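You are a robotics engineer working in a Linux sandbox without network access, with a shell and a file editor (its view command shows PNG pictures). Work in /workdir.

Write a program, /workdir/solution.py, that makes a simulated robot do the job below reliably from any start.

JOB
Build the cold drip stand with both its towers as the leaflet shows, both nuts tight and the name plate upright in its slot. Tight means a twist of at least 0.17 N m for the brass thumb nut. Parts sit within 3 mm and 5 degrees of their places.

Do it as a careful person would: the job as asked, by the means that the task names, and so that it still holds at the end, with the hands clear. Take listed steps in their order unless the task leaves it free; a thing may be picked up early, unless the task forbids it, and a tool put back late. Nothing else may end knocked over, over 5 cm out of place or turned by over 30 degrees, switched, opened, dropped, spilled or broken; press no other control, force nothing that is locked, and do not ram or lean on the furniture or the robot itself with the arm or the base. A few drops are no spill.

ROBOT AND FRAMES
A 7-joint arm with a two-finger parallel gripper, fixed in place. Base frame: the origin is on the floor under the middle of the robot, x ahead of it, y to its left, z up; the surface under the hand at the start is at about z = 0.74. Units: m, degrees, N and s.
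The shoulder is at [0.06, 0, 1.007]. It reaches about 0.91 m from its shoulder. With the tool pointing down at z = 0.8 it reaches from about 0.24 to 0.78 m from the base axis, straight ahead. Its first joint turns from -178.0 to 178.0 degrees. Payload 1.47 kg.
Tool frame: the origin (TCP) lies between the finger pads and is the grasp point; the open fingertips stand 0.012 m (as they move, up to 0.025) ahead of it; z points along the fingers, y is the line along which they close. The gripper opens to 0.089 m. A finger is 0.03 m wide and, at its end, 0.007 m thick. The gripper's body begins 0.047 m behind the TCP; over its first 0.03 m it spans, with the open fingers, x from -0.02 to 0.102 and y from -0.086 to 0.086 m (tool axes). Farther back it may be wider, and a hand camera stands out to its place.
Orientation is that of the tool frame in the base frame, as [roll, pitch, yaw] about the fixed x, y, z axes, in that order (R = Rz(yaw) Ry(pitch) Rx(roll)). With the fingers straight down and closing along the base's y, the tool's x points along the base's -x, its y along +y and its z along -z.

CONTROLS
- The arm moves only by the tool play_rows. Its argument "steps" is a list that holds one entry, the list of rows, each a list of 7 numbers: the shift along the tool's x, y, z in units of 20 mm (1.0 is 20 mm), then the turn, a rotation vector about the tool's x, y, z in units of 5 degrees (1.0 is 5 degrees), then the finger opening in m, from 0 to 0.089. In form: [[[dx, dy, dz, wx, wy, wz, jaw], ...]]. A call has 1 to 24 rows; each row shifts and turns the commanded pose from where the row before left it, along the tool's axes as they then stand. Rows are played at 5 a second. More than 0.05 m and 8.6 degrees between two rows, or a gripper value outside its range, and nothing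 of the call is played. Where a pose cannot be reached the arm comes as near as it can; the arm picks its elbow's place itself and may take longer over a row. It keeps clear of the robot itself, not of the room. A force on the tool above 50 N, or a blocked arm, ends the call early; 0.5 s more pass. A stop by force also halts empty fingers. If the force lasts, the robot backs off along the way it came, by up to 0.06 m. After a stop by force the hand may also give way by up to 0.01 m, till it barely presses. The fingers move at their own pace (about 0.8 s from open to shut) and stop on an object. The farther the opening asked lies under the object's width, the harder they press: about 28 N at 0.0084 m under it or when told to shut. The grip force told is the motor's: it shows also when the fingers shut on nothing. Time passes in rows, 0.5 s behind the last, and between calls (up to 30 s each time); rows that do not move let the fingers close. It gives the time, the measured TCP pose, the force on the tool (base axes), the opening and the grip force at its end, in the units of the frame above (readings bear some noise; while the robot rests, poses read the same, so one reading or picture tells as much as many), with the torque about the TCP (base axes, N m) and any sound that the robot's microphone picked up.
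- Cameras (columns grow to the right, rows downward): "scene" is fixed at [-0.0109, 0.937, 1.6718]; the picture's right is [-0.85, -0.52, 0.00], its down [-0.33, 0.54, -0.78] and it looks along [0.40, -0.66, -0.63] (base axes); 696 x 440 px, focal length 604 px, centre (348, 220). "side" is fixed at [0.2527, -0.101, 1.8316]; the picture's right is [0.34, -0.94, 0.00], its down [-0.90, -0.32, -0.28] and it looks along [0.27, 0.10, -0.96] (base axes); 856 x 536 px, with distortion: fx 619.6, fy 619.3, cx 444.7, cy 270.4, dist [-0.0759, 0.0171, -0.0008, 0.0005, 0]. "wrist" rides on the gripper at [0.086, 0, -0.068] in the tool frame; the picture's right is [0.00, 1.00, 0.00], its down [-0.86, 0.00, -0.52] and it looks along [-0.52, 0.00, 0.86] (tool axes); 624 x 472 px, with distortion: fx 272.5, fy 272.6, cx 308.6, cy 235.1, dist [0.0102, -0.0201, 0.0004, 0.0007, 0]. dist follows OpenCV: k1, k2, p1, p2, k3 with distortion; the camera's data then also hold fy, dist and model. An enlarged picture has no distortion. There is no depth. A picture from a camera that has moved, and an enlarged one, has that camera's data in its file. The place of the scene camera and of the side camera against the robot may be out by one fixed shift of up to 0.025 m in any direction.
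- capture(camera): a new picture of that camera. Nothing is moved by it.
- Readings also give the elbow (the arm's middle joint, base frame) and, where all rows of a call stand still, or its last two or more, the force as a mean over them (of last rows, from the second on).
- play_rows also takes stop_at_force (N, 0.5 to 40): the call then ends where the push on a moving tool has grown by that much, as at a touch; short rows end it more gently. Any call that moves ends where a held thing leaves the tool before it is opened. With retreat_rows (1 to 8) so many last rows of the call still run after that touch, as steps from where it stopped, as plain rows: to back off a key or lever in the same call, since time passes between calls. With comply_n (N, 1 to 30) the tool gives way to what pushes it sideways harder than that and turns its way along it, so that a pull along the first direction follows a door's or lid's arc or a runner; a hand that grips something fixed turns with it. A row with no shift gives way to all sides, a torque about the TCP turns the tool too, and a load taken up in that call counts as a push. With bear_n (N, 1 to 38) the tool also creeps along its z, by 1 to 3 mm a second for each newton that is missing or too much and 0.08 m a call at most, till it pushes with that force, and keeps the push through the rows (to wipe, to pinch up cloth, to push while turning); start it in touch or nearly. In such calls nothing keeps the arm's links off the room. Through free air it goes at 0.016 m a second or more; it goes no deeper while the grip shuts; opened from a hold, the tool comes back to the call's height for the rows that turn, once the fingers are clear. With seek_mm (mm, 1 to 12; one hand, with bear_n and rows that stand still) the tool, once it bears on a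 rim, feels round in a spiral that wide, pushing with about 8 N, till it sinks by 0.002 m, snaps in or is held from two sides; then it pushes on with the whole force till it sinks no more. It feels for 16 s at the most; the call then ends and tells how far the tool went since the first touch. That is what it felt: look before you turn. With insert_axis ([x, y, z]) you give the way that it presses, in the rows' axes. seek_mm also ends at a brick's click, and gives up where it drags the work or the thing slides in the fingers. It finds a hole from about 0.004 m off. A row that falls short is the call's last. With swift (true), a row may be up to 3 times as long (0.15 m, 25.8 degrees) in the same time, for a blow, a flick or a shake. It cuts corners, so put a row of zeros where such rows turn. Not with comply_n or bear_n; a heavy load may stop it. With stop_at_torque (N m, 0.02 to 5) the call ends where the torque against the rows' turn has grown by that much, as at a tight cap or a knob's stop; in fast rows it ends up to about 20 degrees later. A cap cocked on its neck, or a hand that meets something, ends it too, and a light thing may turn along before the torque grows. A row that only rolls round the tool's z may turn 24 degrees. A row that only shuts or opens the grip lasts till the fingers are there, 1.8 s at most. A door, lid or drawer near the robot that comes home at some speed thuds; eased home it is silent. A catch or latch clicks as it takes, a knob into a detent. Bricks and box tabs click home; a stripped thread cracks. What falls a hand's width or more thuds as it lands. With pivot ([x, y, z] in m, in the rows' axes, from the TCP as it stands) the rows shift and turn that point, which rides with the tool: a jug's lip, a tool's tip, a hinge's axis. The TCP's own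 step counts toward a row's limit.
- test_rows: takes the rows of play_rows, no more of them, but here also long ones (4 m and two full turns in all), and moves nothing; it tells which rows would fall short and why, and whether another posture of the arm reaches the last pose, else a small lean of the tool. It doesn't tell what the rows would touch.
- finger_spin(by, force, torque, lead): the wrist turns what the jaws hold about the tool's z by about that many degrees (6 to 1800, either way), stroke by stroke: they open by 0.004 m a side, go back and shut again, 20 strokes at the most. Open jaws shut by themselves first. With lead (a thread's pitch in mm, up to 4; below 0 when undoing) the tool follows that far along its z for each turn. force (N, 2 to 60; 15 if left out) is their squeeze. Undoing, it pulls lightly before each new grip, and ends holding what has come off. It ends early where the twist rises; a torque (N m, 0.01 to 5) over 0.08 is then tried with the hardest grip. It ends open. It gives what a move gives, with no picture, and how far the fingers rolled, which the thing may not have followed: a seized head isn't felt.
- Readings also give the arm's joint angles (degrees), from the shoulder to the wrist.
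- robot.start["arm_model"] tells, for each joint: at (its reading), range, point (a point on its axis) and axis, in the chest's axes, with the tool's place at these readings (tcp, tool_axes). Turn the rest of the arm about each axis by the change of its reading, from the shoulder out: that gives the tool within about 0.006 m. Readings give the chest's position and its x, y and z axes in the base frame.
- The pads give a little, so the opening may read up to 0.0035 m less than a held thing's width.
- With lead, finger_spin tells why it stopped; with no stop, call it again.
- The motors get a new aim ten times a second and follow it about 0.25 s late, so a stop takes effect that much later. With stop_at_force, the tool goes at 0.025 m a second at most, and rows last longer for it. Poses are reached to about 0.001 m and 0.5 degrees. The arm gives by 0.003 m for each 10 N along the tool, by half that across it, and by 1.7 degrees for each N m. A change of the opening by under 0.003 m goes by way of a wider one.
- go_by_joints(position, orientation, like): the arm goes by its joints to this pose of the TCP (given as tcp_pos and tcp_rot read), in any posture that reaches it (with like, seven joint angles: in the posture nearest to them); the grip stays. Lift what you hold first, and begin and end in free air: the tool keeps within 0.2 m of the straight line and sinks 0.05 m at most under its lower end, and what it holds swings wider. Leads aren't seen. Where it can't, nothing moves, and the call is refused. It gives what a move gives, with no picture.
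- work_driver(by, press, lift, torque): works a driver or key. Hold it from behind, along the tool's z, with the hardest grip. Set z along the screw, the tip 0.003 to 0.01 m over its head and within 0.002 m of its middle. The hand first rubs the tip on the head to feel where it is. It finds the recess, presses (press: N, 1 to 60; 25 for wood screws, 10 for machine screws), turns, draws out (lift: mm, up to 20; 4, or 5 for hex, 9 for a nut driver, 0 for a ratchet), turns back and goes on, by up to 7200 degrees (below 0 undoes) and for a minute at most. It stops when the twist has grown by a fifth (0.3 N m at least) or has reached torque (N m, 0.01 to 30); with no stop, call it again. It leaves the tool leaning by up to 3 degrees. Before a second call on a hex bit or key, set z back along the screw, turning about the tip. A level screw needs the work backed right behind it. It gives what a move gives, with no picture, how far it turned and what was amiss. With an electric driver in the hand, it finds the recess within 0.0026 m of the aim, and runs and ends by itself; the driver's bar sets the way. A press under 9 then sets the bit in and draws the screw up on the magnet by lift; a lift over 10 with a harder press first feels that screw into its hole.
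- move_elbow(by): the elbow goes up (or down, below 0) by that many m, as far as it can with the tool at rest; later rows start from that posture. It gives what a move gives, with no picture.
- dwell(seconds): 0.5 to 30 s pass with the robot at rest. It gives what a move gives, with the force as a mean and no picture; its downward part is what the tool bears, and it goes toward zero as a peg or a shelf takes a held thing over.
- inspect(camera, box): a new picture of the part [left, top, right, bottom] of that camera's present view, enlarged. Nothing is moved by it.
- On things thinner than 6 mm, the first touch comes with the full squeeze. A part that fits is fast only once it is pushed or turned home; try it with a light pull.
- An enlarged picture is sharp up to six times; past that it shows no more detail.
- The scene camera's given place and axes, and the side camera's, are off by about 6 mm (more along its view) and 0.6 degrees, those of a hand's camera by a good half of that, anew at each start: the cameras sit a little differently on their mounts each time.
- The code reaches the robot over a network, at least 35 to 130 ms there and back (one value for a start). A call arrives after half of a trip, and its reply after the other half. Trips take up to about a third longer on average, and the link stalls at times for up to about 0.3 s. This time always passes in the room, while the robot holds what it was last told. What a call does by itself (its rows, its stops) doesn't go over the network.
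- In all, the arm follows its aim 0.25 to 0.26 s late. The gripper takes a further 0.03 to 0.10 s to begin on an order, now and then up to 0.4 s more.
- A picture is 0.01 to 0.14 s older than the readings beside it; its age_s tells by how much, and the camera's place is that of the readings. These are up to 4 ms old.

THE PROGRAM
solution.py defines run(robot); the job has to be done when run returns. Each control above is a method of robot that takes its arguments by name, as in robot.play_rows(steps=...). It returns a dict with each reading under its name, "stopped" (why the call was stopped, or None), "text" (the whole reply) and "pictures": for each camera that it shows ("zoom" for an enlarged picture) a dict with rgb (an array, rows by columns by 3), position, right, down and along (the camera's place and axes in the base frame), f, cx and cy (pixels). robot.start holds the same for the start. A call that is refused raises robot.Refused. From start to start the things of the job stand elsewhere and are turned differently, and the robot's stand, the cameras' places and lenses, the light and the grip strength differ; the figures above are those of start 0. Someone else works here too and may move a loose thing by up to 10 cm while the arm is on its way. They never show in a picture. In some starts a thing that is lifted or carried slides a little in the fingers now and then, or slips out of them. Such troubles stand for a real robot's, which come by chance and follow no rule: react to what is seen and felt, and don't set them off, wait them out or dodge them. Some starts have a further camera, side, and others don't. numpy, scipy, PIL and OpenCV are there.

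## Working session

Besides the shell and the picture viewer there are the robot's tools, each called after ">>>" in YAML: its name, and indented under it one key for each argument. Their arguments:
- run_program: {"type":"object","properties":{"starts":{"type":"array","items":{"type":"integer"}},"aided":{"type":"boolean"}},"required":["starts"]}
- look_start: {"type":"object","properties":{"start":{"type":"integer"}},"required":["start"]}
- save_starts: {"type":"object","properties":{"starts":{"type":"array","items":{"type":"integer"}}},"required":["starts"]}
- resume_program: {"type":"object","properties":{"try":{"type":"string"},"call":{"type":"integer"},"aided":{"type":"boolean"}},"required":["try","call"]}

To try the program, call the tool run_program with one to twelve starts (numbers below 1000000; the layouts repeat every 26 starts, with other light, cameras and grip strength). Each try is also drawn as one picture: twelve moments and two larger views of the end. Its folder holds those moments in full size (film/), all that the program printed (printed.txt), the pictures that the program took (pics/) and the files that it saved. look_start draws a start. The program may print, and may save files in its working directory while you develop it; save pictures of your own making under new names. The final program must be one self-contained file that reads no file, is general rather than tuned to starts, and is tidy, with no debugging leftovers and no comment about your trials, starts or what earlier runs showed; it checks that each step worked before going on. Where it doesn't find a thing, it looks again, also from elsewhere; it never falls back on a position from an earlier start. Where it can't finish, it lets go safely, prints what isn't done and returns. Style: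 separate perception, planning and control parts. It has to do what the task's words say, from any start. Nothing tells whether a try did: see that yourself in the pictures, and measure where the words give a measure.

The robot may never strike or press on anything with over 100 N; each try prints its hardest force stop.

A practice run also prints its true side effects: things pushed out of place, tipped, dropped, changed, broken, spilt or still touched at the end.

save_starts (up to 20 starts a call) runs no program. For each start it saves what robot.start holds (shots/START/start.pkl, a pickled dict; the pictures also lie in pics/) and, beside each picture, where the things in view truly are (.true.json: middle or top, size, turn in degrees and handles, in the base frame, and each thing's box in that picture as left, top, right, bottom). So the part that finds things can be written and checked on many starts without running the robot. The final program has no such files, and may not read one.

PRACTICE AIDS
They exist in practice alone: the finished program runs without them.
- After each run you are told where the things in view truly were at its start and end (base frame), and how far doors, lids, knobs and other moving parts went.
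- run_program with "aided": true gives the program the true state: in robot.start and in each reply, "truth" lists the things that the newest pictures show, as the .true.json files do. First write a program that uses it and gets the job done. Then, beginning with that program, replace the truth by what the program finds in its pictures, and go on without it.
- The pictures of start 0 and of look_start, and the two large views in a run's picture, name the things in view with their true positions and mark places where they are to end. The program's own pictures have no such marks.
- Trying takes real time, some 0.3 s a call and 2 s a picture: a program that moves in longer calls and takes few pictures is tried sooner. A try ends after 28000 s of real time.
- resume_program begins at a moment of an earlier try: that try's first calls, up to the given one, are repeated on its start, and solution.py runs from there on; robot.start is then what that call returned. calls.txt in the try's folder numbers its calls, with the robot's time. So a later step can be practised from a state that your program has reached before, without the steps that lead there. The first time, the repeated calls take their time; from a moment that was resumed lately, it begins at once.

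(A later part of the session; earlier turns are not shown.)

```bash
cd /workdir; cat > dev/ev.py <<'EOF'
import sys,re
for run in sys.argv[1:]:
    print('####',run); last=None
    for l in open(f'/workdir/runs/{run}/printed.txt'):
        s=' '.join(l.split())
        if re.match(r'(LAID|MISHAP|no grasp|RECOVER|Looking|Stopped|SKIPPED|move|lying|stock|left)',s) or 'thud' in s or 'crack' in s or (s.startswith('locate') and 'colour 0.0' in s):
            s=re.sub(r'(\d)\.(?=[\s\]])',r'\1',s)[:105]
            if s!=last: print(' ',s)
            last=s
EOF
python3 dev/ev.py 021_start11 021_start15 021_start8 | head -120
```

```text
#### 021_start11
  stock 20 missing []
  no grasp name plate
  MISHAP the brew glass slipped out of the fingers
  LAID tank lid [ 323.51 -271.23 753.78] tilt 151
  LAID filter basket [ 555.05 -147.06 766.1 ] tilt 83
  RECOVER
  lying brew glass [ 780 -217.3 774.2] bottom -1.6 0.71/6 0.68/5 0.67/6 0.65/5 0.61/12 0.61/6 0.60/12 0.57/
  lying filter basket [ 771.6 -222.7 768.9] bottom -0.3 0.39/24 0.38/27 0.37/32 0.36/18 0.36/17 0.35/25 0.3
  lying filter basket [ 317.5 -278.4 768.1] bottom -0.9 0.64/163 0.62/164 0.61/174 0.61/180 0.60/166 0.59/1
  lying tank lid [ 315.2 -274.5 753 ] bottom 0.7 0.92/176 0.92/176 0.92/176 0.91/176 0.91/177 0.91/179 0.91
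  lying filter basket [ 556.7 -145 767 ] bottom 0.7 0.72/83 0.35/173 0.33/128 0.33/174 0.30/127 0.29/163 0.
  stock 20 missing []
  move filter basket [ 544 -163 764] tilt 83 [ 0.52 -14.16 67.97 -28 -0 ] -> [ 0.53 -18.61 -91.7 55.47 -0 ]
  locate filter basket [ 543.7 -162.7] shift 0.1 score 0.73 colour 0.0
  move brew glass [ 781 -221 740] tilt 6 [ 0.75 -16.68 0.64 12.85 -4.93] -> [ 0.68 -15.81 0.64 10 -0 ]
  move brew glass [608 548 740] tilt 0 [ 0.77 45.01 -0 20 -0 ] -> [ 0.68 39.71 -0 20 -0 ]
  move spreader disc [262 -95 740] tilt 0 [ 0.22 -25.18 0 -10 -0 ] -> [ 0.29 -33.75 0 -10 -0 ]
  move tank lid [ 315 -274 765] tilt 176 [ 0.38 -47.03 9.16 -28 -0 ] -> [ 0.4 -47.82 92.73 67 -0 ]
  locate tank lid [ 316.4 -275.2] shift 2.1 score 0.62 colour 0.0
  left []
#### 021_start15
  stock 20 missing []
  MISHAP the water tank isn't where it was
  MISHAP the fingers didn't get hold of the spreader disc
  LAID filter basket [519.14 98.45 766.01] tilt 83
  LAID column [137.34 615.28 753.52] tilt 90
  RECOVER
  lying water tank [431.5 547.4 769.7] bottom 0.5 0.81/1 0.80/1 0.80/0 0.79/1 0.57/8 0.56/10 0.54/12 0.49/1
  lying column [435 558.1 789.3] bottom -0.5 0.17/22 0.16/158 0.15/22 0.14/164 0.13/164 0.12/158 0.08/9 0.0
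  lying filter basket [431.8 547.6 766.2] bottom 3.7 0.48/179 0.39/20 0.37/13 0.37/20 0.36/14 0.35/12 0.34/
  lying column [525.2 109 787.3] bottom 0.8 0.20/142 0.19/150 0.18/38 0.17/89 0.16/90 0.15/91 0.14/91 0.13/
  lying filter basket [518.9 96.9 766.5] bottom 0.3 0.70/83 0.37/157 0.36/158 0.33/150 0.33/165 0.31/165 0.
  lying column [137.2 616.2 753.1] bottom -1.0 0.81/90 0.70/86 0.68/96 0.68/83 0.67/92 0.64/89 0.61/83 0.52
  stock 20 missing []
  move filter basket [522 119 764] tilt 83 [ 0.46 9.54 -108.36 -28 -0 ] -> [ 0.48 7.86 91.88 55.44 -0 ]
  locate filter basket [522.7 119.1] shift 0.7 score 0.64 colour 0.0
  move column [ 95 640 753] tilt 90 [ 0.61 78.8 -107.85 -28 -0 ] -> [ 0.62 84.62 -91.75 61.88 -0 ]
  locate column [ 95.4 639.4] shift 0.2 score 0.70 colour 0.0
  move column [786 63 740] tilt 0 [ 0.73 4.98 0 10 -0 ] -> [ 0.66 10.54 0 10 -0 ]
  Looking again: the shelf can't be reached.
  stock 15 missing []
  Looking again: the shelf can't be reached.
  stock 15 missing []
  Looking again: the shelf can't be reached.
  stock 15 missing []
  Looking again: the shelf can't be reached.
  stock 15 missing []
  Looking again: the shelf can't be reached.
  stock 15 missing []
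  Stopped: the shelf can't be reached.
  left ['shelf', 'thumb nut', 'thumb nut', 'brew glass', 'brew glass', 'filter basket', 'filter basket', 's
#### 021_start8
  stock 20 missing []
  LAID water tank [543.21 235.35 768 ] tilt 90
  MISHAP the fingers didn't get hold of the spreader disc
  LAID filter basket [289.56 514.29 766 ] tilt 83
  LAID column [ 36.83 517.04 754 ] tilt 90
  RECOVER
  lying water tank [298.4 513.2 766 ] bottom -2.1 0.42/90 0.38/85 0.34/174 0.31/172 0.30/84 0.27/173 0.27/1
  lying column [271.7 542.8 788.1] bottom 1.4 0.27/143 0.22/135 0.21/89 0.18/143 0.17/45 0.15/142 0.13/81 0
  lying filter basket [289.7 516.4 766.9] bottom 0.6 0.74/84 0.41/173 0.35/167 0.35/165 0.34/179 0.33/159 0
  lying spreader disc [281.7 530.2 748.7] bottom -1.4 0.41/155 0.39/141 0.37/108 0.37/134 0.35/136 0.34/167
  lying water tank [548.5 265 767.6] bottom -0.5 0.65/90 0.51/90 0.42/81 0.40/78 0.32/97 0.27/116 0.24/157 
  lying column [532 276.8 766.1] bottom -0.7 0.30/106 0.26/100 0.25/68 0.22/94 0.15/150 0.14/22 0.13/15 0.1
  lying spreader disc [566 259.5 760.1] bottom -1.3 0.33/82 0.32/83 0.29/85 0.28/84 0.28/153 0.26/89 0.25/8
  lying column [ 37.3 518.7 758.1] bottom -0.9 0.69/96 0.68/90 0.65/93 0.63/83 0.60/94 0.57/84 0.56/103 0.5
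  lying spreader disc [ 41.5 517.2 760 ] bottom -0.5 0.50/89 0.48/91 0.46/84 0.44/96 0.43/91 0.41/83 0.39/9
  lying spreader disc [245.2 582.6 749.2] bottom -0.4 0.89/3 0.89/3 0.89/3 0.89/2 0.89/2 0.89/2 0.88/2 0.88
  stock 20 missing []
  move filter basket [305 501 765] tilt 84 [ 0.57 67.96 67.99 -28 -0 ] -> [ 0.52 72.32 -91.74 55.94 -0 ]
  locate filter basket [305.6 501.2] shift 0.2 score 0.73 colour 0.0
  move water tank [547 294 767] tilt 90 [ 0.55 26.03 -112.71 -28 -0 ] -> [ 0.53 19.73 91.73 61.7 -0 ]
  locate water tank [547.2 294.3] shift 0.5 score 0.67 colour 0.0
  move column [ -7 536 763] tilt 96 [ 0.52 92.07 -112.88 -28 -0 ] -> [ 0.53 96.09 -92.09 67 -0 ]
  locate column [ -6 533.7] shift 2.3 score 0.39 colour 0.0
  move column [750 362 740] tilt 0 [ 0.78 27.59 15.09 30 -0 ] -> [ 0.67 28.3 15.19 30 -0 ]
  Looking again: the shelf doesn't sit in its place.
  stock 14 missing ['shelf']
  Looking again: no shelf was found.
  SKIPPED shelf
  stock 14 missing []
  Looking again: the brew glass doesn't go into its place.
  lying water tank [555.5 196.4 770.8] bottom 0.5 0.43/4 0.41/5 0.40/11 0.32/20 0.30/75 0.28/75 0.27/28 0.2
  lying water tank [556.7 194.8 769 ] bottom -0.2 0.48/1 0.42/4 0.38/13 0.31/13 0.31/18 0.27/21 0.26/29 0.2
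  stock 12 missing []
  Looking again: the brew glass doesn't go into its place.
  lying water tank [556.8 194.9 769.3] bottom 0.1 0.49/0 0.41/5 0.38/13 0.30/77 0.29/19 0.26/22 0.25/6 0.22
  stock 12 missing []
  Looking again: the brew glass doesn't go into its place.
  lying water tank [556.6 194.7 769.2] bottom -0.0 0.49/1 0.41/12 0.39/13 0.37/14 0.31/15 0.29/6 0.27/21 0.
  stock 12 missing []
  Looking again: the brew glass doesn't go into its place.
  lying water tank [555.2 196.3 770.5] bottom 0.1 0.44/5 0.40/12 0.34/13 0.32/74 0.28/15 0.27/21 0.25/8 0.2
  lying water tank [362.4 263.3 770.8] bottom -1.2 0.41/98 0.33/90 0.32/75 0.32/90 0.29/92 0.29/82 0.28/74 
  stock 11 missing ['water tank']
  lying water tank [556.6 194.8 769.3] bottom 0.1 0.48/1 0.42/4 0.37/15 0.30/15 0.27/5 0.27/20 0.24/29 0.23
  stock 12 missing []
  Looking again: the brew glass doesn't go into its place.
  lying water tank [555.4 196.3 770.3] bottom 0.0 0.43/4 0.41/4 0.40/16 0.34/14 0.30/21 0.29/22 0.26/28 0.2
  lying water tank [556.5 194.8 769.2] bottom 0.0 0.49/1 0.42/5 0.36/12 0.32/75 0.30/12 0.28/22 0.25/6 0.22
  stock 12 missing []
  Stopped: the brew glass doesn't go into its place.
  left ['brew glass', 'brew glass', 'filter basket', 'filter basket', 'spreader disc', 'spreader disc', 'dr
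```

```bash
cd /workdir && python3 dev/ev.py 021_start9 | cut -c1-100 | head -42; python3 dev/ev.py 021_start5 | cut -c1-100| head -64
```

```text
#### 021_start9
  stock 20 missing []
  LAID carafe [635.64 -58.15 767.99] tilt 90
  LAID column [ 284.51 -324.86 753.54] tilt 90
  LAID thumb nut [ 367.04 -242.22 751.7 ] tilt 90
  LAID drip valve [ 173.57 -381.13 767.81] tilt 90
  locate drip valve [ 186.2 -384 ] shift 2.7 score 0.78 colour 0.0
  LAID drip valve [ 173.09 -381.59 754.5 ] tilt 180
  RECOVER
  lying column [ 180.8 -382.1 789.1] bottom -0.7 0.25/22 0.23/165 0.22/22 0.22/161 0.21/22 0.21/16 0
  lying carafe [ 160.1 -388.6 783.7] bottom 0.7 0.32/13 0.32/28 0.31/21 0.29/29 0.28/30 0.27/24 0.27
  lying drip valve [ 170.8 -384.6 754.3] bottom -0.6 0.76/179 0.73/174 0.70/8 0.68/175 0.68/8 0.65/1
  lying column [ 293.4 -317.4 775 ] bottom -0.3 0.59/119 0.55/90 0.53/66 0.50/91 0.49/37 0.49/142 0.
  lying carafe [ 284.1 -289.9 767.3] bottom -1.2 0.33/91 0.28/82 0.24/92 0.24/83 0.22/30 0.21/83 0.2
  lying thumb nut [ 296.2 -304.6 752.3] bottom -0.4 0.53/99 0.46/88 0.45/82 0.45/88 0.43/89 0.42/97 
  lying carafe [637.1 -57.7 767.8] bottom -0.7 0.81/89 0.81/90 0.58/87 0.57/84 0.49/96 0.47/97 0.44/
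  lying thumb nut [654.4 -57.7 750.9] bottom -0.9 0.36/91 0.33/91 0.31/89 0.26/95 0.24/90 0.23/91 0.
  lying thumb nut [ 273.6 -335.1 751.8] bottom -0.6 0.77/96 0.69/94 0.54/96 0.51/92 0.47/31 0.43/33 
  stock 20 missing []
  move tank lid [ 486 -455 740] tilt 0 [ 0.62 -46.85 -30 -0 -0 ] -> [ 0.65 -51.26 -30 -0 -0 ]
  move carafe [628 -21 767] tilt 89 [ 0.59 -7.39 -68.39 -28 -0 ] -> [ 0.59 -5.79 91.56 61.32 -0 ]
  locate carafe [628.2 -20.6] shift 0.8 score 0.85 colour 0.0
  move carafe [ 291 -689 740] tilt 0 [ 0.73 -71.48 0 10 -0 ] -> [ 0.68 -72.07 0 10 -0 ]
  move column [ 762 -260 740] tilt 0 [ 0.75 -20.34 0 20 -0 ] -> [ 0.67 -18.08 0 20 -0 ]
  move column [ 272 -354 798] tilt 119 [ 0.38 -48.56 -72.14 0 -0 ] -> [ 0.39 -41.2 -95.41 0 -0 ]
  locate column [ 263.9 -361.5] shift 11.3 score 0.71 colour 0.0
  move column [ 283 -325 754] tilt 90 [ 0.39 -47.83 91.43 -28 -0 ] -> [ 0.39 -49.43 92.81 62 -0 ]
  locate column [ 290.3 -313.9] shift 12.7 score 0.81 colour 0.0
  move thumb nut [ 280 -340 753] tilt 96 [ 0.39 -57.79 -157.7 -28 -0 ] -> [ 0.4 -55.5 -92.58 52 -0 ]
  locate thumb nut [ 271.1 -344.4] shift 10.1 score 0.03 colour 0.0
  Looking again: the thumb nut isn't where it was.
  lying thumb nut [ 367.4 -245 752.5] bottom -0.1 0.52/146 0.51/135 0.51/54 0.50/46 0.49/44 0.49/43 
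  stock 13 missing []
  move thumb nut [ 370 -248 759] tilt 146 [ 0.39 -38.4 -11.21 30 -0 ] -> [ 0.37 -36.68 -90.83 30 -0 
  locate thumb nut [ 371.7 -253.8] shift 5.4 score 0.49 colour 0.0
  Looking again: the fingers didn't get hold of the thumb nut.
  lying thumb nut [ 365.2 -247.4 753 ] bottom -0.5 0.52/128 0.52/45 0.50/56 0.49/133 0.48/135 0.47/4
  stock 13 missing []
  move thumb nut [ 370 -251 758] tilt 128 [ 0.39 -39.02 -1.07 30 -0 ] -> [ 0.37 -36.64 -90.87 30 -0 
  locate thumb nut [ 369.9 -254.6] shift 3.1 score 0.38 colour 0.0
  Looking again: the fingers didn't get hold of the thumb nut.
  lying thumb nut [ 363.3 -251.1 752.5] bottom -0.9 0.51/131 0.50/129 0.50/126 0.49/134 0.49/52 0.48
#### 021_start5
  stock 20 missing []
  LAID brew glass [189.33 500.28 767.98] tilt 90
  locate brew glass [217 482] shift 1.0 score 0.70 colour 0.0
  LAID brew glass [187.91 499.73 774 ] tilt 180
  LAID drip valve [600.14 33.65 767.82] tilt 90
  LAID thumb nut [316.81 316.25 751.45] tilt 90
  no grasp name plate
  RECOVER
  lying brew glass [333.1 303.7 779 ] bottom -1.3 0.13/164 0.11/176 0.10/37 0.10/166 0.10/166 0.09/1
  lying drip valve [309 320.5 760.3] bottom 0.6 0.15/16 0.14/14 0.13/172 0.13/172 0.12/172 0.11/172 
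  lying thumb nut [318.3 317.2 748.8] bottom -1.3 0.55/16 0.53/25 0.52/12 0.51/23 0.50/11 0.49/9 0.4
  lying brew glass [607.3 28.9 782.4] bottom -0.7 0.30/153 0.27/151 0.27/159 0.26/166 0.26/157 0.25/
  lying drip valve [598.2 34.2 768.5] bottom 0.5 0.76/90 0.38/30 0.37/165 0.36/162 0.35/27 0.34/174 
  lying brew glass [188.1 499.1 773.8] bottom -0.4 0.58/179 0.50/177 0.47/178 0.35/167 0.34/174 0.34
  stock 20 missing []
  move water tank [515 553 740] tilt 0 [ 0.72 50.56 0 10 -0 ] -> [ 0.67 62.54 0 10 -0 ]
  Looking again: the arm didn't get where it was going (None).
  lying brew glass [337.9 310.6 776.7] bottom -0.7 0.17/172 0.12/173 0.11/166 0.10/172 0.10/167 0.09
  lying drip valve [307.6 319.1 758 ] bottom -1.1 0.15/14 0.13/179 0.13/161 0.12/10 0.12/11 0.11/172
  lying thumb nut [317.8 316.6 749 ] bottom -1.0 0.54/16 0.53/24 0.51/25 0.50/18 0.49/24 0.49/20 0.4
  lying brew glass [604.5 29.4 783.3] bottom 1.1 0.30/157 0.28/160 0.28/164 0.27/152 0.25/171 0.24/1
  lying drip valve [598.2 34 768.4] bottom 0.3 0.77/90 0.38/165 0.37/38 0.36/16 0.36/16 0.34/165 0.3
  lying brew glass [188.3 499.1 774.1] bottom -0.3 0.58/179 0.52/177 0.47/178 0.36/174 0.35/166 0.32
  stock 20 missing []
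  move name plate [689 382 740] tilt 0 [ 0.74 31.26 -52.77 10 -0 ] -> [ 0.68 45.23 -52.78 10 -0 ]
  move carafe [764 311 740] tilt 0 [ 0.77 23.82 0 20 -0 ] -> [ 0.63 8.16 0 20 -0 ]
  Looking again: the thumb nut doesn't go into its place.
  lying brew glass [607.2 28.9 782.1] bottom -1.0 0.31/152 0.27/157 0.27/152 0.25/164 0.24/172 0.24/
  lying drip valve [598.2 34.2 768.6] bottom 0.5 0.76/89 0.40/30 0.40/44 0.38/29 0.37/167 0.36/15 0.
  lying thumb nut [611.6 35.4 751.3] bottom -0.4 0.39/90 0.37/96 0.37/93 0.34/90 0.32/88 0.30/92 0.2
  lying brew glass [355.1 431.5 777 ] bottom -1.2 0.12/170 0.11/8 0.10/175 0.10/136 0.09/144 0.09/15
  lying thumb nut [342.4 423.2 750.8] bottom -0.4 0.49/29 0.48/19 0.47/20 0.46/40 0.45/132 0.44/8 0.
  stock 13 missing ['brew glass']
  lying brew glass [188.3 499.3 774.3] bottom -0.0 0.58/179 0.51/178 0.46/177 0.36/175 0.34/173 0.34
  stock 14 missing []
  move thumb nut [346 424 744] tilt 29 [ 0.51 56.71 129.73 -28 -0 ] -> [ 0.52 58.08 90.6 0.51 -0 ]
  locate thumb nut [341.2 423.6] shift 5.0 score 0.42 colour 0.0
  Looking again: the thumb nut isn't where it was.
  lying brew glass [358.1 445.4 782.2] bottom 0.3 0.14/159 0.13/157 0.12/172 0.12/162 0.11/173 0.10/
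  lying drip valve [336.8 420.4 762.1] bottom -0.3 0.16/162 0.16/2 0.15/172 0.15/10 0.14/178 0.14/15
  lying thumb nut [335.9 429.5 748.4] bottom 0.0 0.88/3 0.88/7 0.87/6 0.87/2 0.87/3 0.87/1 0.86/1 0.
  lying brew glass [602.6 27.4 783.5] bottom 1.5 0.31/158 0.30/156 0.26/151 0.26/158 0.25/179 0.24/1
  lying drip valve [598.2 34.2 768.7] bottom 0.6 0.76/89 0.39/39 0.38/26 0.38/29 0.36/165 0.36/8 0.3
  stock 12 missing ['brew glass']
  move brew glass [798 78 740] tilt 0 [ 0.74 6.07 0 10 -0 ] -> [ 0.67 6.42 0 10 -0 ]
  Looking again: the brew glass slipped out of the fingers.
  lying brew glass [726 77.3 772.2] bottom -2.0 0.68/1 0.58/7 0.53/7 0.52/9 0.52/12 0.50/16 0.49/18 
  lying drip valve [725.4 77.1 760.9] bottom 1.5 0.42/169 0.41/169 0.41/174 0.37/6 0.34/16 0.31/4 0.
  lying brew glass [607.3 28.8 781.9] bottom -1.2 0.31/152 0.28/151 0.28/152 0.27/171 0.27/180 0.26/
  lying drip valve [598.3 34.1 768.3] bottom 0.3 0.77/90 0.38/28 0.37/28 0.36/15 0.35/45 0.34/9 0.33
  stock 11 missing ['brew glass']
  Looking again: no brew glass was found.
  SKIPPED brew glass
  lying drip valve [598.7 33.3 763.1] bottom -1.0 0.39/39 0.39/30 0.36/23 0.35/16 0.34/22 0.34/5 0.3
  lying drip valve [180.1 504 762.2] bottom -0.3 0.40/29 0.39/29 0.38/27 0.37/34 0.36/175 0.36/36 0.
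  stock 9 missing ['drip valve']
  lying drip valve [598.3 34 768.5] bottom 0.4 0.76/90 0.39/29 0.38/28 0.37/166 0.36/168 0.34/14 0.3
  stock 10 missing []
  Looking again: the filter basket doesn't go into its place.
  lying drip valve [598.4 34.5 764.8] bottom 0.3 0.39/42 0.38/29 0.36/38 0.36/29 0.35/16 0.34/165 0.
  lying drip valve [181 503.8 763.3] bottom 1.0 0.40/28 0.39/28 0.38/24 0.37/23 0.36/176 0.35/34 0.3
  stock 8 missing ['drip valve']
  lying drip valve [598.1 33.9 768.4] bottom 0.3 0.76/89 0.38/27 0.37/165 0.37/28 0.34/168 0.33/13 0
```

```bash
cd /workdir && wc -l src/*.py dev/hooks.py && cat build.py && ls runs | tail -30
```

```text
  442 src/a_data.py
  449 src/b_perception.py
  376 src/c_planning.py
  172 src/d_control.py
  319 src/e_job.py
   49 dev/hooks.py
 1807 total
"""build.py | build.py dev [state=FILE] [extra=FILE] [spin=1]"""
import sys,glob,re
text=''.join(open(f).read() for f in sorted(glob.glob('/workdir/src/[a-e]_*.py')))
opt=dict(a.split('=') for a in sys.argv[2:])
if len(sys.argv)>1 and sys.argv[1]=='dev':
    text+=open('/workdir/dev/hooks.py').read()
    if 'state' in opt:
        text+='DEV_STATE = %r\nDEV_RESUME = %r\n'%(open(opt['state'],'rb').read(),'mishap' if 'state_m' in opt['state'] else 'step')
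    if 'spin' in opt: text+='DEV_SKIP = False\n'
    if 'extra' in opt: text+=open(opt['extra']).read()
else:
    text=''.join(l for l in text.splitlines(True) if not l.rstrip().endswith('# DEV'))
compile(text,'solution.py','exec')
open('/workdir/solution.py','w').write(text)
013_start1
013_start2
014_start13
014_start2
015_start1
015_start3
015_start4
015_start5
015_start6
015_start7
016_start7
017_start10
017_start11
017_start12
017_start14
017_start15
017_start5
017_start8
017_start9
018_start9
019_start9
020_start11
020_start8
020_start9
021_start10
021_start11
021_start15
021_start5
021_start8
021_start9
```

```bash
cd /workdir && cat src/a_data.py
```

```text
"""Builds the cold drip stand in the order of its leaflet.

The hand camera surveys the table and is calibrated on the stand's base. Each part is then looked
at closely, picked from above, checked in the hand, lowered by touch and checked in its place.
Parts that can't be picked from above are first set down on a free spot.

Units are m, degrees, N and s. Poses are 4 x 4 matrices in the robot's base frame.
"""
from collections import Counter
from contextlib import suppress
from copy import copy
from dataclasses import dataclass, field, replace
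from functools import cache, cached_property
from typing import NamedTuple

import cv2
import numpy as np
from scipy import fft, ndimage
from scipy.optimize import least_squares
from scipy.spatial.transform import Rotation

# ======================================================================================
# Geometry
# ======================================================================================


def frame(position=(0, 0, 0), yaw=0.0, pitch=0.0, roll=0.0):
    pose = np.eye(4)
    pose[:3, :3] = Rotation.from_euler("xyz", [roll, pitch, yaw], degrees=True).as_matrix()
    pose[:3, 3] = position
    return pose


def shifted(pose, shift):
    pose = pose.copy()
    pose[:3, 3] += shift
    return pose


def raised(pose, height):
    return shifted(pose, (0, 0, height))


def carried(pose, points):
    return np.asarray(points) @ pose[:3, :3].T + pose[:3, 3]


def yaw_of(pose):
    return np.degrees(np.arctan2(-pose[0, 1], pose[1, 1]))


def tilt_of(pose):
    return np.degrees(np.arccos(np.clip(pose[2, 2], -1, 1)))


def turn_between(a, b):
    """The rotation vector from one pose to another, in the axes of the first."""
    return Rotation.from_matrix(a[:3, :3].T @ b[:3, :3]).as_rotvec(degrees=True)


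def standing(pose, z=None):
    """The pose set upright, on the table or at a height."""
    return frame((*pose[:2, 3], TABLE_Z if z is None else z), yaw_of(pose))


def wrapped(angle):
    return (angle + 180) % 360 - 180


def apart(a, b):
    """Level distance between two poses."""
    return np.linalg.norm(a[:2, 3] - b[:2, 3])


def spaced(low, high, step):
    return np.linspace(low, high, int(np.ceil(abs(high - low) / step - 1e-9)) + 1)


def lattice(*axes):
    return np.stack(np.meshgrid(*axes, indexing="ij"), -1).reshape(-1, len(axes))


def ring_points(radius, z, count=24, x=0.0):
    angles = np.linspace(0, 2 * np.pi, count, endpoint=False)
    return np.stack([x + radius * np.cos(angles), radius * np.sin(angles), np.full(count, z)], 1)


# An edge is an array of samples, each [point, tangent, facing]. An outline is a function that gives
# the samples that show to an eye.
UP = np.array([0.0, 0.0, 1.0])


def circle(radius, z, x=0.0, on_wall=False):
    count = int(np.clip(radius * 2400, 16, 64))
    outward = ring_points(1.0, 0.0, count)
    facing = outward if on_wall else np.tile(UP, (count, 1))
    return np.stack([ring_points(radius, z, count, x), np.cross(UP, outward), facing], 1)


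def segment(start, end, step):
    length = np.linalg.norm(end - start)
    shares = np.linspace(0, 1, max(4, int(length / step)))[1:-1]
    return np.array([[start + share * (end - start), (end - start) / length, UP] for share in shares])


def rectangle(half_length, front, back, z, step):
    ends = np.array([[-half_length, front, z], [half_length, front, z], [half_length, back, z], [-half_length, back, z]])
    return joined(*[segment(start, end, min(step, np.linalg.norm(end - start) / 8))
                    for start, end in zip(ends, np.roll(ends, -1, 0))])


def joined(*edges):
    return np.concatenate(edges)


def shown_to(eye, edge):
    return edge[((eye - edge[:, 0]) * edge[:, 2]).sum(1) > 0.01]


def silhouettes(profile, eye):
    """The lines along which an eye sees the wall of a round part end."""
    bearing, distance, edges = np.arctan2(eye[1], eye[0]), np.hypot(*eye[:2]), []
    for (r0, z0), (r1, z1) in zip(profile, profile[1:]):
        radius = r0 + (r1 - r0) * (eye[2] - z0) / (z1 - z0 + 1e-9)
        if z1 - z0 > 0.003 and abs(radius) < distance:
            for angle in bearing + np.array([-1, 1]) * np.arccos(radius / distance):
                outward = np.array([np.cos(angle), np.sin(angle), 0])
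                edges.append(segment(r0 * outward + z0 * UP, r1 * outward + z1 * UP, 0.002))
    return edges


# ======================================================================================
# The kit
# ======================================================================================

TABLE_Z = 0.74
TOWER_X, ROD_X, SLOT_Y = 0.043, 0.108, -0.055
TOWERS, RODS = ((-TOWER_X, 0), (TOWER_X, 0)), ((-ROD_X, 0), (ROD_X, 0))
BASE_TOP, BASE_MIDDLE_Y, ROD_TOP = 0.024, -0.012, 0.147
LEAFLET_HALF_WIDTH, LEAFLET_TOP, LEAFLET_DEPTH = 0.21, (0.14, 0.27), 0.21


@dataclass(frozen=True, eq=False)
class Kind:
    """A kind of part. Its frame lies in the middle of its foot, with x along it if it is long."""
    name: str
    size: tuple         # length, breadth, height
    top: np.ndarray     # the level edges that are searched for, all at one height
    more: np.ndarray    # further edges that help to fit its pose
    colours: tuple      # (points, red, blue, light): log ratios against the table's colour
    profile: tuple = ()  # radius and height of each corner of a round part's wall, from the foot up
    rims: tuple = ()    # radius and height of each circle that shows on it from some side
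    width: float = 0    # between the finger pads
    bite: float = 0     # how far the fingertips reach under its top
    deep_bite: float = 0  # the same where it is only moved on the table
    seats: tuple = ()   # x, y in the stand's frame: x along the stand, y toward its back
    entry: float = 0    # height over the table of what it has to go into or onto
    seat: float = 0     # height of its foot over the table when it sits
    let_go: float = 0   # how far over its seat the lowering ends

    @property
    def height(self):
        return self.size[2]

    @property
    def is_round(self):
        return self.size[0] == self.size[1]

    @property
    def waist(self):
        """The heights between which it is widest."""
        widest = [z for radius, z in self.profile if radius > self.size[0] / 2 - 0.001] or [0.010, self.height]
        margin = min(0.006, (widest[-1] - widest[0]) / 2)
        return widest[0] + margin, widest[-1] - margin

    def outline(self, eye):
        """The outline of the upright part, seen from above."""
        return shown_to(eye, joined(self.top, self.more))

    def contour(self, eye):
        """The outline of the part, seen from any side."""
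        edge = joined(self.creases, *silhouettes(self.profile, eye))
        rays = eye - edge[:, 0]
        rays /= np.linalg.norm(rays, axis=1, keepdims=True)
        x, y, z = (edge[:, 0] + np.geomspace(0.001, 0.08, 16)[:, None, None] * rays).T
        if self.is_round:
            depth = np.interp(z, *np.transpose(self.profile)[::-1]) - np.hypot(x, y)
        else:
            depth = np.minimum(self.size[0] / 2 - np.abs(x), self.size[1] / 2 - np.abs(y))
        return edge[(np.minimum(depth, np.minimum(z, self.height - z)) < 0.0003).all(1)]

    @cached_property
    def creases(self):
        if self.is_round:
            return joined(*[circle(radius, z) for radius, z in self.rims])
        x, y = self.size[0] / 2, self.size[1] / 2
        feet = lattice((-x, x), (-y, y), [0])
        return joined(self.top, rectangle(x, -y, y, 0, 0.004), *[segment(p, p + self.height * UP, 0.002) for p in feet])

    @cached_property
    def surface(self):
        """Points on its top and its sides."""
        length, breadth, height = self.size
        if self.is_round:
            ends = np.array(self.profile + ((0, height),))
            rings = [start + share * (end - start) for start, end in zip(ends, ends[1:])
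                     for share in spaced(0, 1, 0.008 / np.linalg.norm(end - start))[:-1]]
            return np.concatenate([ring_points(r, z, int(r * 800) + 1) for r, z in rings])
        points = lattice(*[spaced(-extent / 2, extent / 2, 0.008) for extent in (length, breadth)], spaced(0, height, 0.008))
        return points[(np.abs(points) > np.array([length / 2, breadth / 2, height]) - 1e-6).any(1)]

    def width_at(self, height):
        """Its width between pads that grip it at a height, from the side or by its ends."""
        x, _, z = self.surface.T
        return 2 * x[np.abs(z - height) < 0.012].max()

    def rest_tilt(self, tilt):
        """The tilt to which it falls when it is let go at a tilt."""
        _, y, z = self.surface.T
        angles = np.radians(np.arange(-1, 182))
        heights = (np.outer(np.abs(np.sin(angles)), y) + np.outer(np.cos(angles), z.mean() - z)).max(1)
        tilt = round(tilt)
        while step := heights[tilt:tilt + 3].argmin() - 1:
            tilt += step
        return tilt


def band(inner, outer, z):
    return np.concatenate([ring_points(r, z, 16) for r in np.linspace(inner, outer, 3)])


def strips(half_length, ys, z):
    return lattice(np.linspace(-half_length, half_length, 16), ys, [z])


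BASE = Kind(
    "base", (0.260, 0.115, BASE_TOP),
    rectangle(0.130, -0.0695, 0.0453, 0.0232, 0.004),
    joined(*[circle(r, 0.0312, x) for r in (0.030, 0.032) for x in (-TOWER_X, TOWER_X)],
           rectangle(0.039, -0.064, -0.046, 0.0327, 0.004)),
    ((strips(0.12, (-0.039, 0.039), BASE_TOP), 0.38, -0.04, -0.57),))
PLATE = Kind(
    "name plate", (0.072, 0.010, 0.033),
    rectangle(0.0358, -0.005, 0.005, 0.0328, 0.002), np.zeros((0, 3, 3)),
    ((strips(0.03, (-0.002, 0, 0.002), 0.033), 0.17, 0.0, 0.39),),
    width=0.010, bite=0.020, deep_bite=0.025, seats=((0, SLOT_Y),), entry=0.034, seat=BASE_TOP)
CARAFE = Kind(
    "carafe", (0.056, 0.056, 0.075),
    circle(0.023, 0.075), joined(circle(0.0206, 0.075), circle(0.0277, 0.001)),
    ((band(0.003, 0.015, 0.075), 0.23, -0.15, -0.32), (band(0.020, 0.022, 0.075), 0.30, -0.18, -0.38)),
    ((0.028, 0), (0.028, 0.059), (0.023, 0.067), (0.023, 0.075)), ((0.0275, 0), (0.023, 0.075), (0.0206, 0.075)),
    width=0.056, bite=0.034, deep_bite=0.048, seats=TOWERS, entry=0.032, seat=BASE_TOP)
COLUMN = Kind(
    "column", (0.028, 0.028, 0.096),
    joined(circle(0.0139, 0.096), circle(0.0044, 0.0954)), circle(0.0139, 0.0, on_wall=True),
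    ((band(0.008, 0.012, 0.096), 0.41, -0.17, -0.25),),
    ((0.014, 0), (0.014, 0.008), (0.0115, 0.014), (0.0115, 0.082), (0.014, 0.088), (0.014, 0.096)),
    ((0.0046, 0), (0.014, 0), (0.014, 0.096), (0.0046, 0.096)),
    width=0.027, bite=0.030, deep_bite=0.034, seats=RODS, entry=ROD_TOP, seat=BASE_TOP)
SHELF = Kind(
    "shelf", (0.260, 0.058, 0.012),
    joined(*[circle(0.0206, 0.012, x) for x in (-TOWER_X, TOWER_X)],
           *[circle(0.0048, 0.012, x) for x in (-ROD_X, ROD_X)],
           rectangle(0.130, -0.029, 0.029, 0.012, 0.005)), np.zeros((0, 3, 3)),
    ((strips(0.12, (-0.025, 0.025), 0.012), 0.39, -0.04, -0.38),),
    width=0.058, bite=0.0105, deep_bite=0.0105, seats=((0, 0),), entry=ROD_TOP, seat=0.120)
NUT = Kind(
    "thumb nut", (0.024, 0.024, 0.016),
    joined(circle(0.0108, 0.016), circle(0.0033, 0.016)), circle(0.0112, 0.0035, on_wall=True),
    ((band(0.005, 0.009, 0.016), 0.32, -0.70, -0.05),),
    ((0.0087, 0), (0.0087, 0.0035), (0.0117, 0.0035), (0.0117, 0.015), (0.0108, 0.016)),
    ((0.0033, 0), (0.0087, 0), (0.0115, 0.004), (0.0108, 0.016), (0.0033, 0.016)),
    width=0.024, bite=0.012, deep_bite=0.013, seats=RODS, entry=ROD_TOP, seat=0.132, let_go=0.006)
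GLASS = Kind(
    "brew glass", (0.056, 0.056, 0.068),
    circle(0.0283, 0.060), joined(circle(0.0281, 0.0643), circle(0.028, 0.0681), circle(0.028, 0.021, on_wall=True)),
    ((band(0.003, 0.020, 0.068), 0.04, 0.04, -0.09),),
    ((0.020, 0), (0.020, 0.020), (0.028, 0.020), (0.028, 0.068)),
    ((0.020, 0), (0.028, 0.020), (0.0283, 0.060), (0.0283, 0.0643), (0.028, 0.068)),
    width=0.056, bite=0.032, deep_bite=0.040, seats=TOWERS, entry=0.132, seat=0.112)
BASKET = Kind(
    "filter basket", (0.056, 0.056, 0.044),
    joined(circle(0.0281, 0.0442), circle(0.0213, 0.043)), circle(0.028, 0.0365, on_wall=True),
    ((band(0.024, 0.0265, 0.044), 0.13, 0.12, 0.20), (band(0.003, 0.018, 0.044), 0.13, 0.12, -0.79)),
    ((0.0225, 0), (0.024, 0.003), (0.024, 0.036), (0.028, 0.036), (0.028, 0.044)),
    ((0.0225, 0), (0.028, 0.036), (0.028, 0.044), (0.0213, 0.044)),
    width=0.056, bite=0.0075, deep_bite=0.024, seats=TOWERS, entry=0.180, seat=0.144)
DISC = Kind(
    "spreader disc", (0.041, 0.041, 0.017),
    circle(0.0204, 0.0035), circle(0.0056, 0.017),
    ((band(0.009, 0.018, 0.003), 0.15, 0.08, 0.37),),
    ((0.0204, 0), (0.0204, 0.0035), (0.006, 0.0035), (0.006, 0.017)),
    ((0.0204, 0), (0.0204, 0.0035), (0.0056, 0.017)),
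    width=0.013, bite=0.010, deep_bite=0.012, seats=TOWERS, entry=0.188, seat=0.168, let_go=0.0145)
VALVE = Kind(
    "drip valve", (0.056, 0.056, 0.029),
    joined(circle(0.0278, 0.029), circle(0.0192, 0.0288)), circle(0.028, 0.0145, on_wall=True),
    ((band(0.022, 0.026, 0.029), 0.14, 0.12, -0.70), (band(0.003, 0.016, 0.029), 0.15, 0.12, -0.90)),
    ((0.0205, 0), (0.0205, 0.0075), (0.028, 0.0075), (0.028, 0.029)),
    ((0.0205, 0), (0.028, 0.0075), (0.028, 0.0142), (0.028, 0.0222), (0.0278, 0.029), (0.0192, 0.029)),
    width=0.056, bite=0.018, deep_bite=0.024, seats=TOWERS, entry=0.188, seat=0.1805)
TANK = Kind(
    "water tank", (0.056, 0.056, 0.058),
    circle(0.028, 0.0581), joined(circle(0.025, 0.0571), circle(0.028, 0.010, on_wall=True)),
    ((band(0.003, 0.026, 0.058), -0.07, 0.16, -0.23),),
    ((0.0185, 0), (0.0185, 0.0075), (0.028, 0.0075), (0.028, 0.058)),
    ((0.0185, 0), (0.028, 0.0075), (0.028, 0.058), (0.025, 0.058)),
    width=0.056, bite=0.032, deep_bite=0.040, seats=TOWERS, entry=0.2095, seat=0.202)
LID = Kind(
    "tank lid", (0.056, 0.056, 0.024),
    circle(0.0279, 0.0115), joined(circle(0.0064, 0.0243), circle(0.0279, 0.0076, on_wall=True)),
    ((band(0.003, 0.025, 0.012), 0.38, -0.04, -0.62),),
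    ((0.0245, 0), (0.0245, 0.007), (0.028, 0.007), (0.028, 0.0115), (0.007, 0.0115), (0.007, 0.024)),
    ((0.0245, 0), (0.028, 0.007), (0.028, 0.0115), (0.0064, 0.024)),
    width=0.016, bite=0.010, deep_bite=0.010, seats=TOWERS, entry=0.260, seat=0.253)
LEAFLET_ORDER = (PLATE, CARAFE, COLUMN, SHELF, NUT, GLASS, BASKET, DISC, VALVE, TANK, LID)


@dataclass(eq=False)
class Part:
    kind: Kind
    pose: np.ndarray

    @property
    def points(self):
        return carried(self.pose, self.kind.surface)

    @property
    def middle(self):
        return carried(self.pose, (0, 0, self.kind.height / 2))

    @property
    def top(self):
        return self.points[:, 2].max()

    @property
    def bottom(self):
        return self.points[:, 2].min()

    @property
    def has_fallen(self):
        return tilt_of(self.pose) > 25

    def settled(self):
        """The part as it comes to rest when it is let go on the table."""
        tilt, points = tilt_of(self.pose), self.points
        rest, axis = self.kind.rest_tilt(tilt), np.cross(UP, self.pose[:3, 2])
        turn = frame(points[points[:, 2].argmin()])
        turn[:3, :3] = Rotation.from_rotvec(axis / (np.linalg.norm(axis) + 1e-9) * (rest - tilt), True).as_matrix()
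        pose = turn @ shifted(self.pose, -turn[:3, 3])
        return Part(self.kind, raised(pose, TABLE_Z - Part(self.kind, pose).bottom) if rest else standing(pose))

    def gap_to(self, points):
        """Distance of points from the cylinder or box around the part, below zero inside it."""
        half = np.array(self.kind.size) / 2
        local = np.abs(carried(np.linalg.inv(self.pose), points) - (0, 0, half[2]))
        if self.kind.is_round:
            local, half = np.stack([np.hypot(local[..., 0], local[..., 1]), local[..., 2]], -1), half[1:]
        return np.linalg.norm(np.maximum(local - half, 0), axis=-1) + np.minimum((local - half).max(-1), 0)


@dataclass
class Scene:
    """What is known of the table. The frames of table, stand and leaflet have y away from the robot."""
    table: np.ndarray
    table_size: tuple
    stand: np.ndarray = None
    leaflet: np.ndarray = None
    loose: list = field(default_factory=list)
    built: list = field(default_factory=list)   # (kind, seat) of what sits on the stand

    def seat_pose(self, kind, seat):
        return self.stand @ frame((*seat, kind.seat))

    def base(self):
        return Part(BASE, self.stand @ frame((0, BASE_MIDDLE_Y, 0)))

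    def built_parts(self):
        return [Part(kind, self.seat_pose(kind, seat)) for kind, seat in self.built]

    def left_to_do(self):
        return [(kind, seat) for kind in LEAFLET_ORDER for seat in kind.seats if (kind, seat) not in self.built]

    def missing(self):
        """The kinds, one for each part, that are neither built in nor known to lie about."""
        return list((Counter(kind for kind, _ in self.left_to_do()) - Counter(part.kind for part in self.loose)).elements())

    def known(self):
        return [self.base()] + self.built_parts() + self.loose

    def without(self, *parts):
        return replace(self, loose=[part for part in self.loose if part not in parts])

    def on_table(self, points, margin=0.0):
        local = carried(np.linalg.inv(self.table), points)[..., :2]
        return (np.abs(local) <= np.array(self.table_size) / 2 - margin).all(-1)


# ======================================================================================
# The robot
# ======================================================================================

SHOULDER = np.array([0.06, 0.0, 1.007])
UPPER_ARM, FOREARM, FOREARM_KINK = 0.2977, 0.3512, np.radians(12.75)
WRIST_BACK, WRIST_ASIDE = 0.247, 0.076
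WIDEST = 0.089
PAD_HALF_WIDTH = 0.015
CAMERA_AT = np.array([0.086, 0.0, -0.0685])
CAMERA_AXES = np.array([[0, 1, 0], [-0.8558, 0, -0.5173], [-0.5173, 0, 0.8558]]).T


def tool_pose(position, yaw, lean=0.0, roll=0.0):
    """Fingers down, the camera on the side of the yaw, and the fingers swung that way by the lean."""
    return frame(position, yaw, -lean, 180 + roll)


def fingertip(opening):
    """How far the fingertips stand ahead of the TCP."""
    return np.sqrt(0.055 ** 2 - (opening / 2 - 0.009) ** 2) - 0.030


def finger_boxes(opening):
    """One finger, as boxes [low corner, high corner] in the tool frame. The other is its mirror."""
    tip, y = fingertip(opening), opening / 2
    return np.array([
        [[-0.015, y, tip - 0.045], [0.015, y + 0.007, tip]],
        [[-0.010, y, tip - 0.048], [0.010, y + 0.014, tip - 0.008]],
        [[-0.015, y, tip - 0.060], [0.015, y + 0.029, tip - 0.036]],
        [[-0.012, y, -0.095], [0.012, y + 0.048, -0.030 - 0.35 * opening]]])


PALM_BOXES = np.array([
    [[-0.024, -0.052, -0.080], [0.030, 0.052, -0.047]],
    [[-0.040, -0.052, -0.170], [0.040, 0.052, -0.075]],
    [[-0.058, -0.019, -0.138], [-0.030, 0.019, -0.090]],
    [[0.030, -0.020, -0.110], [0.115, 0.020, -0.058]]])


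def corners(boxes):
    """The corners of boxes and of their mirrors."""
    points = np.concatenate([lattice(*box.T) for box in boxes])
    return np.r_[points, points * (1, -1, 1)]
```

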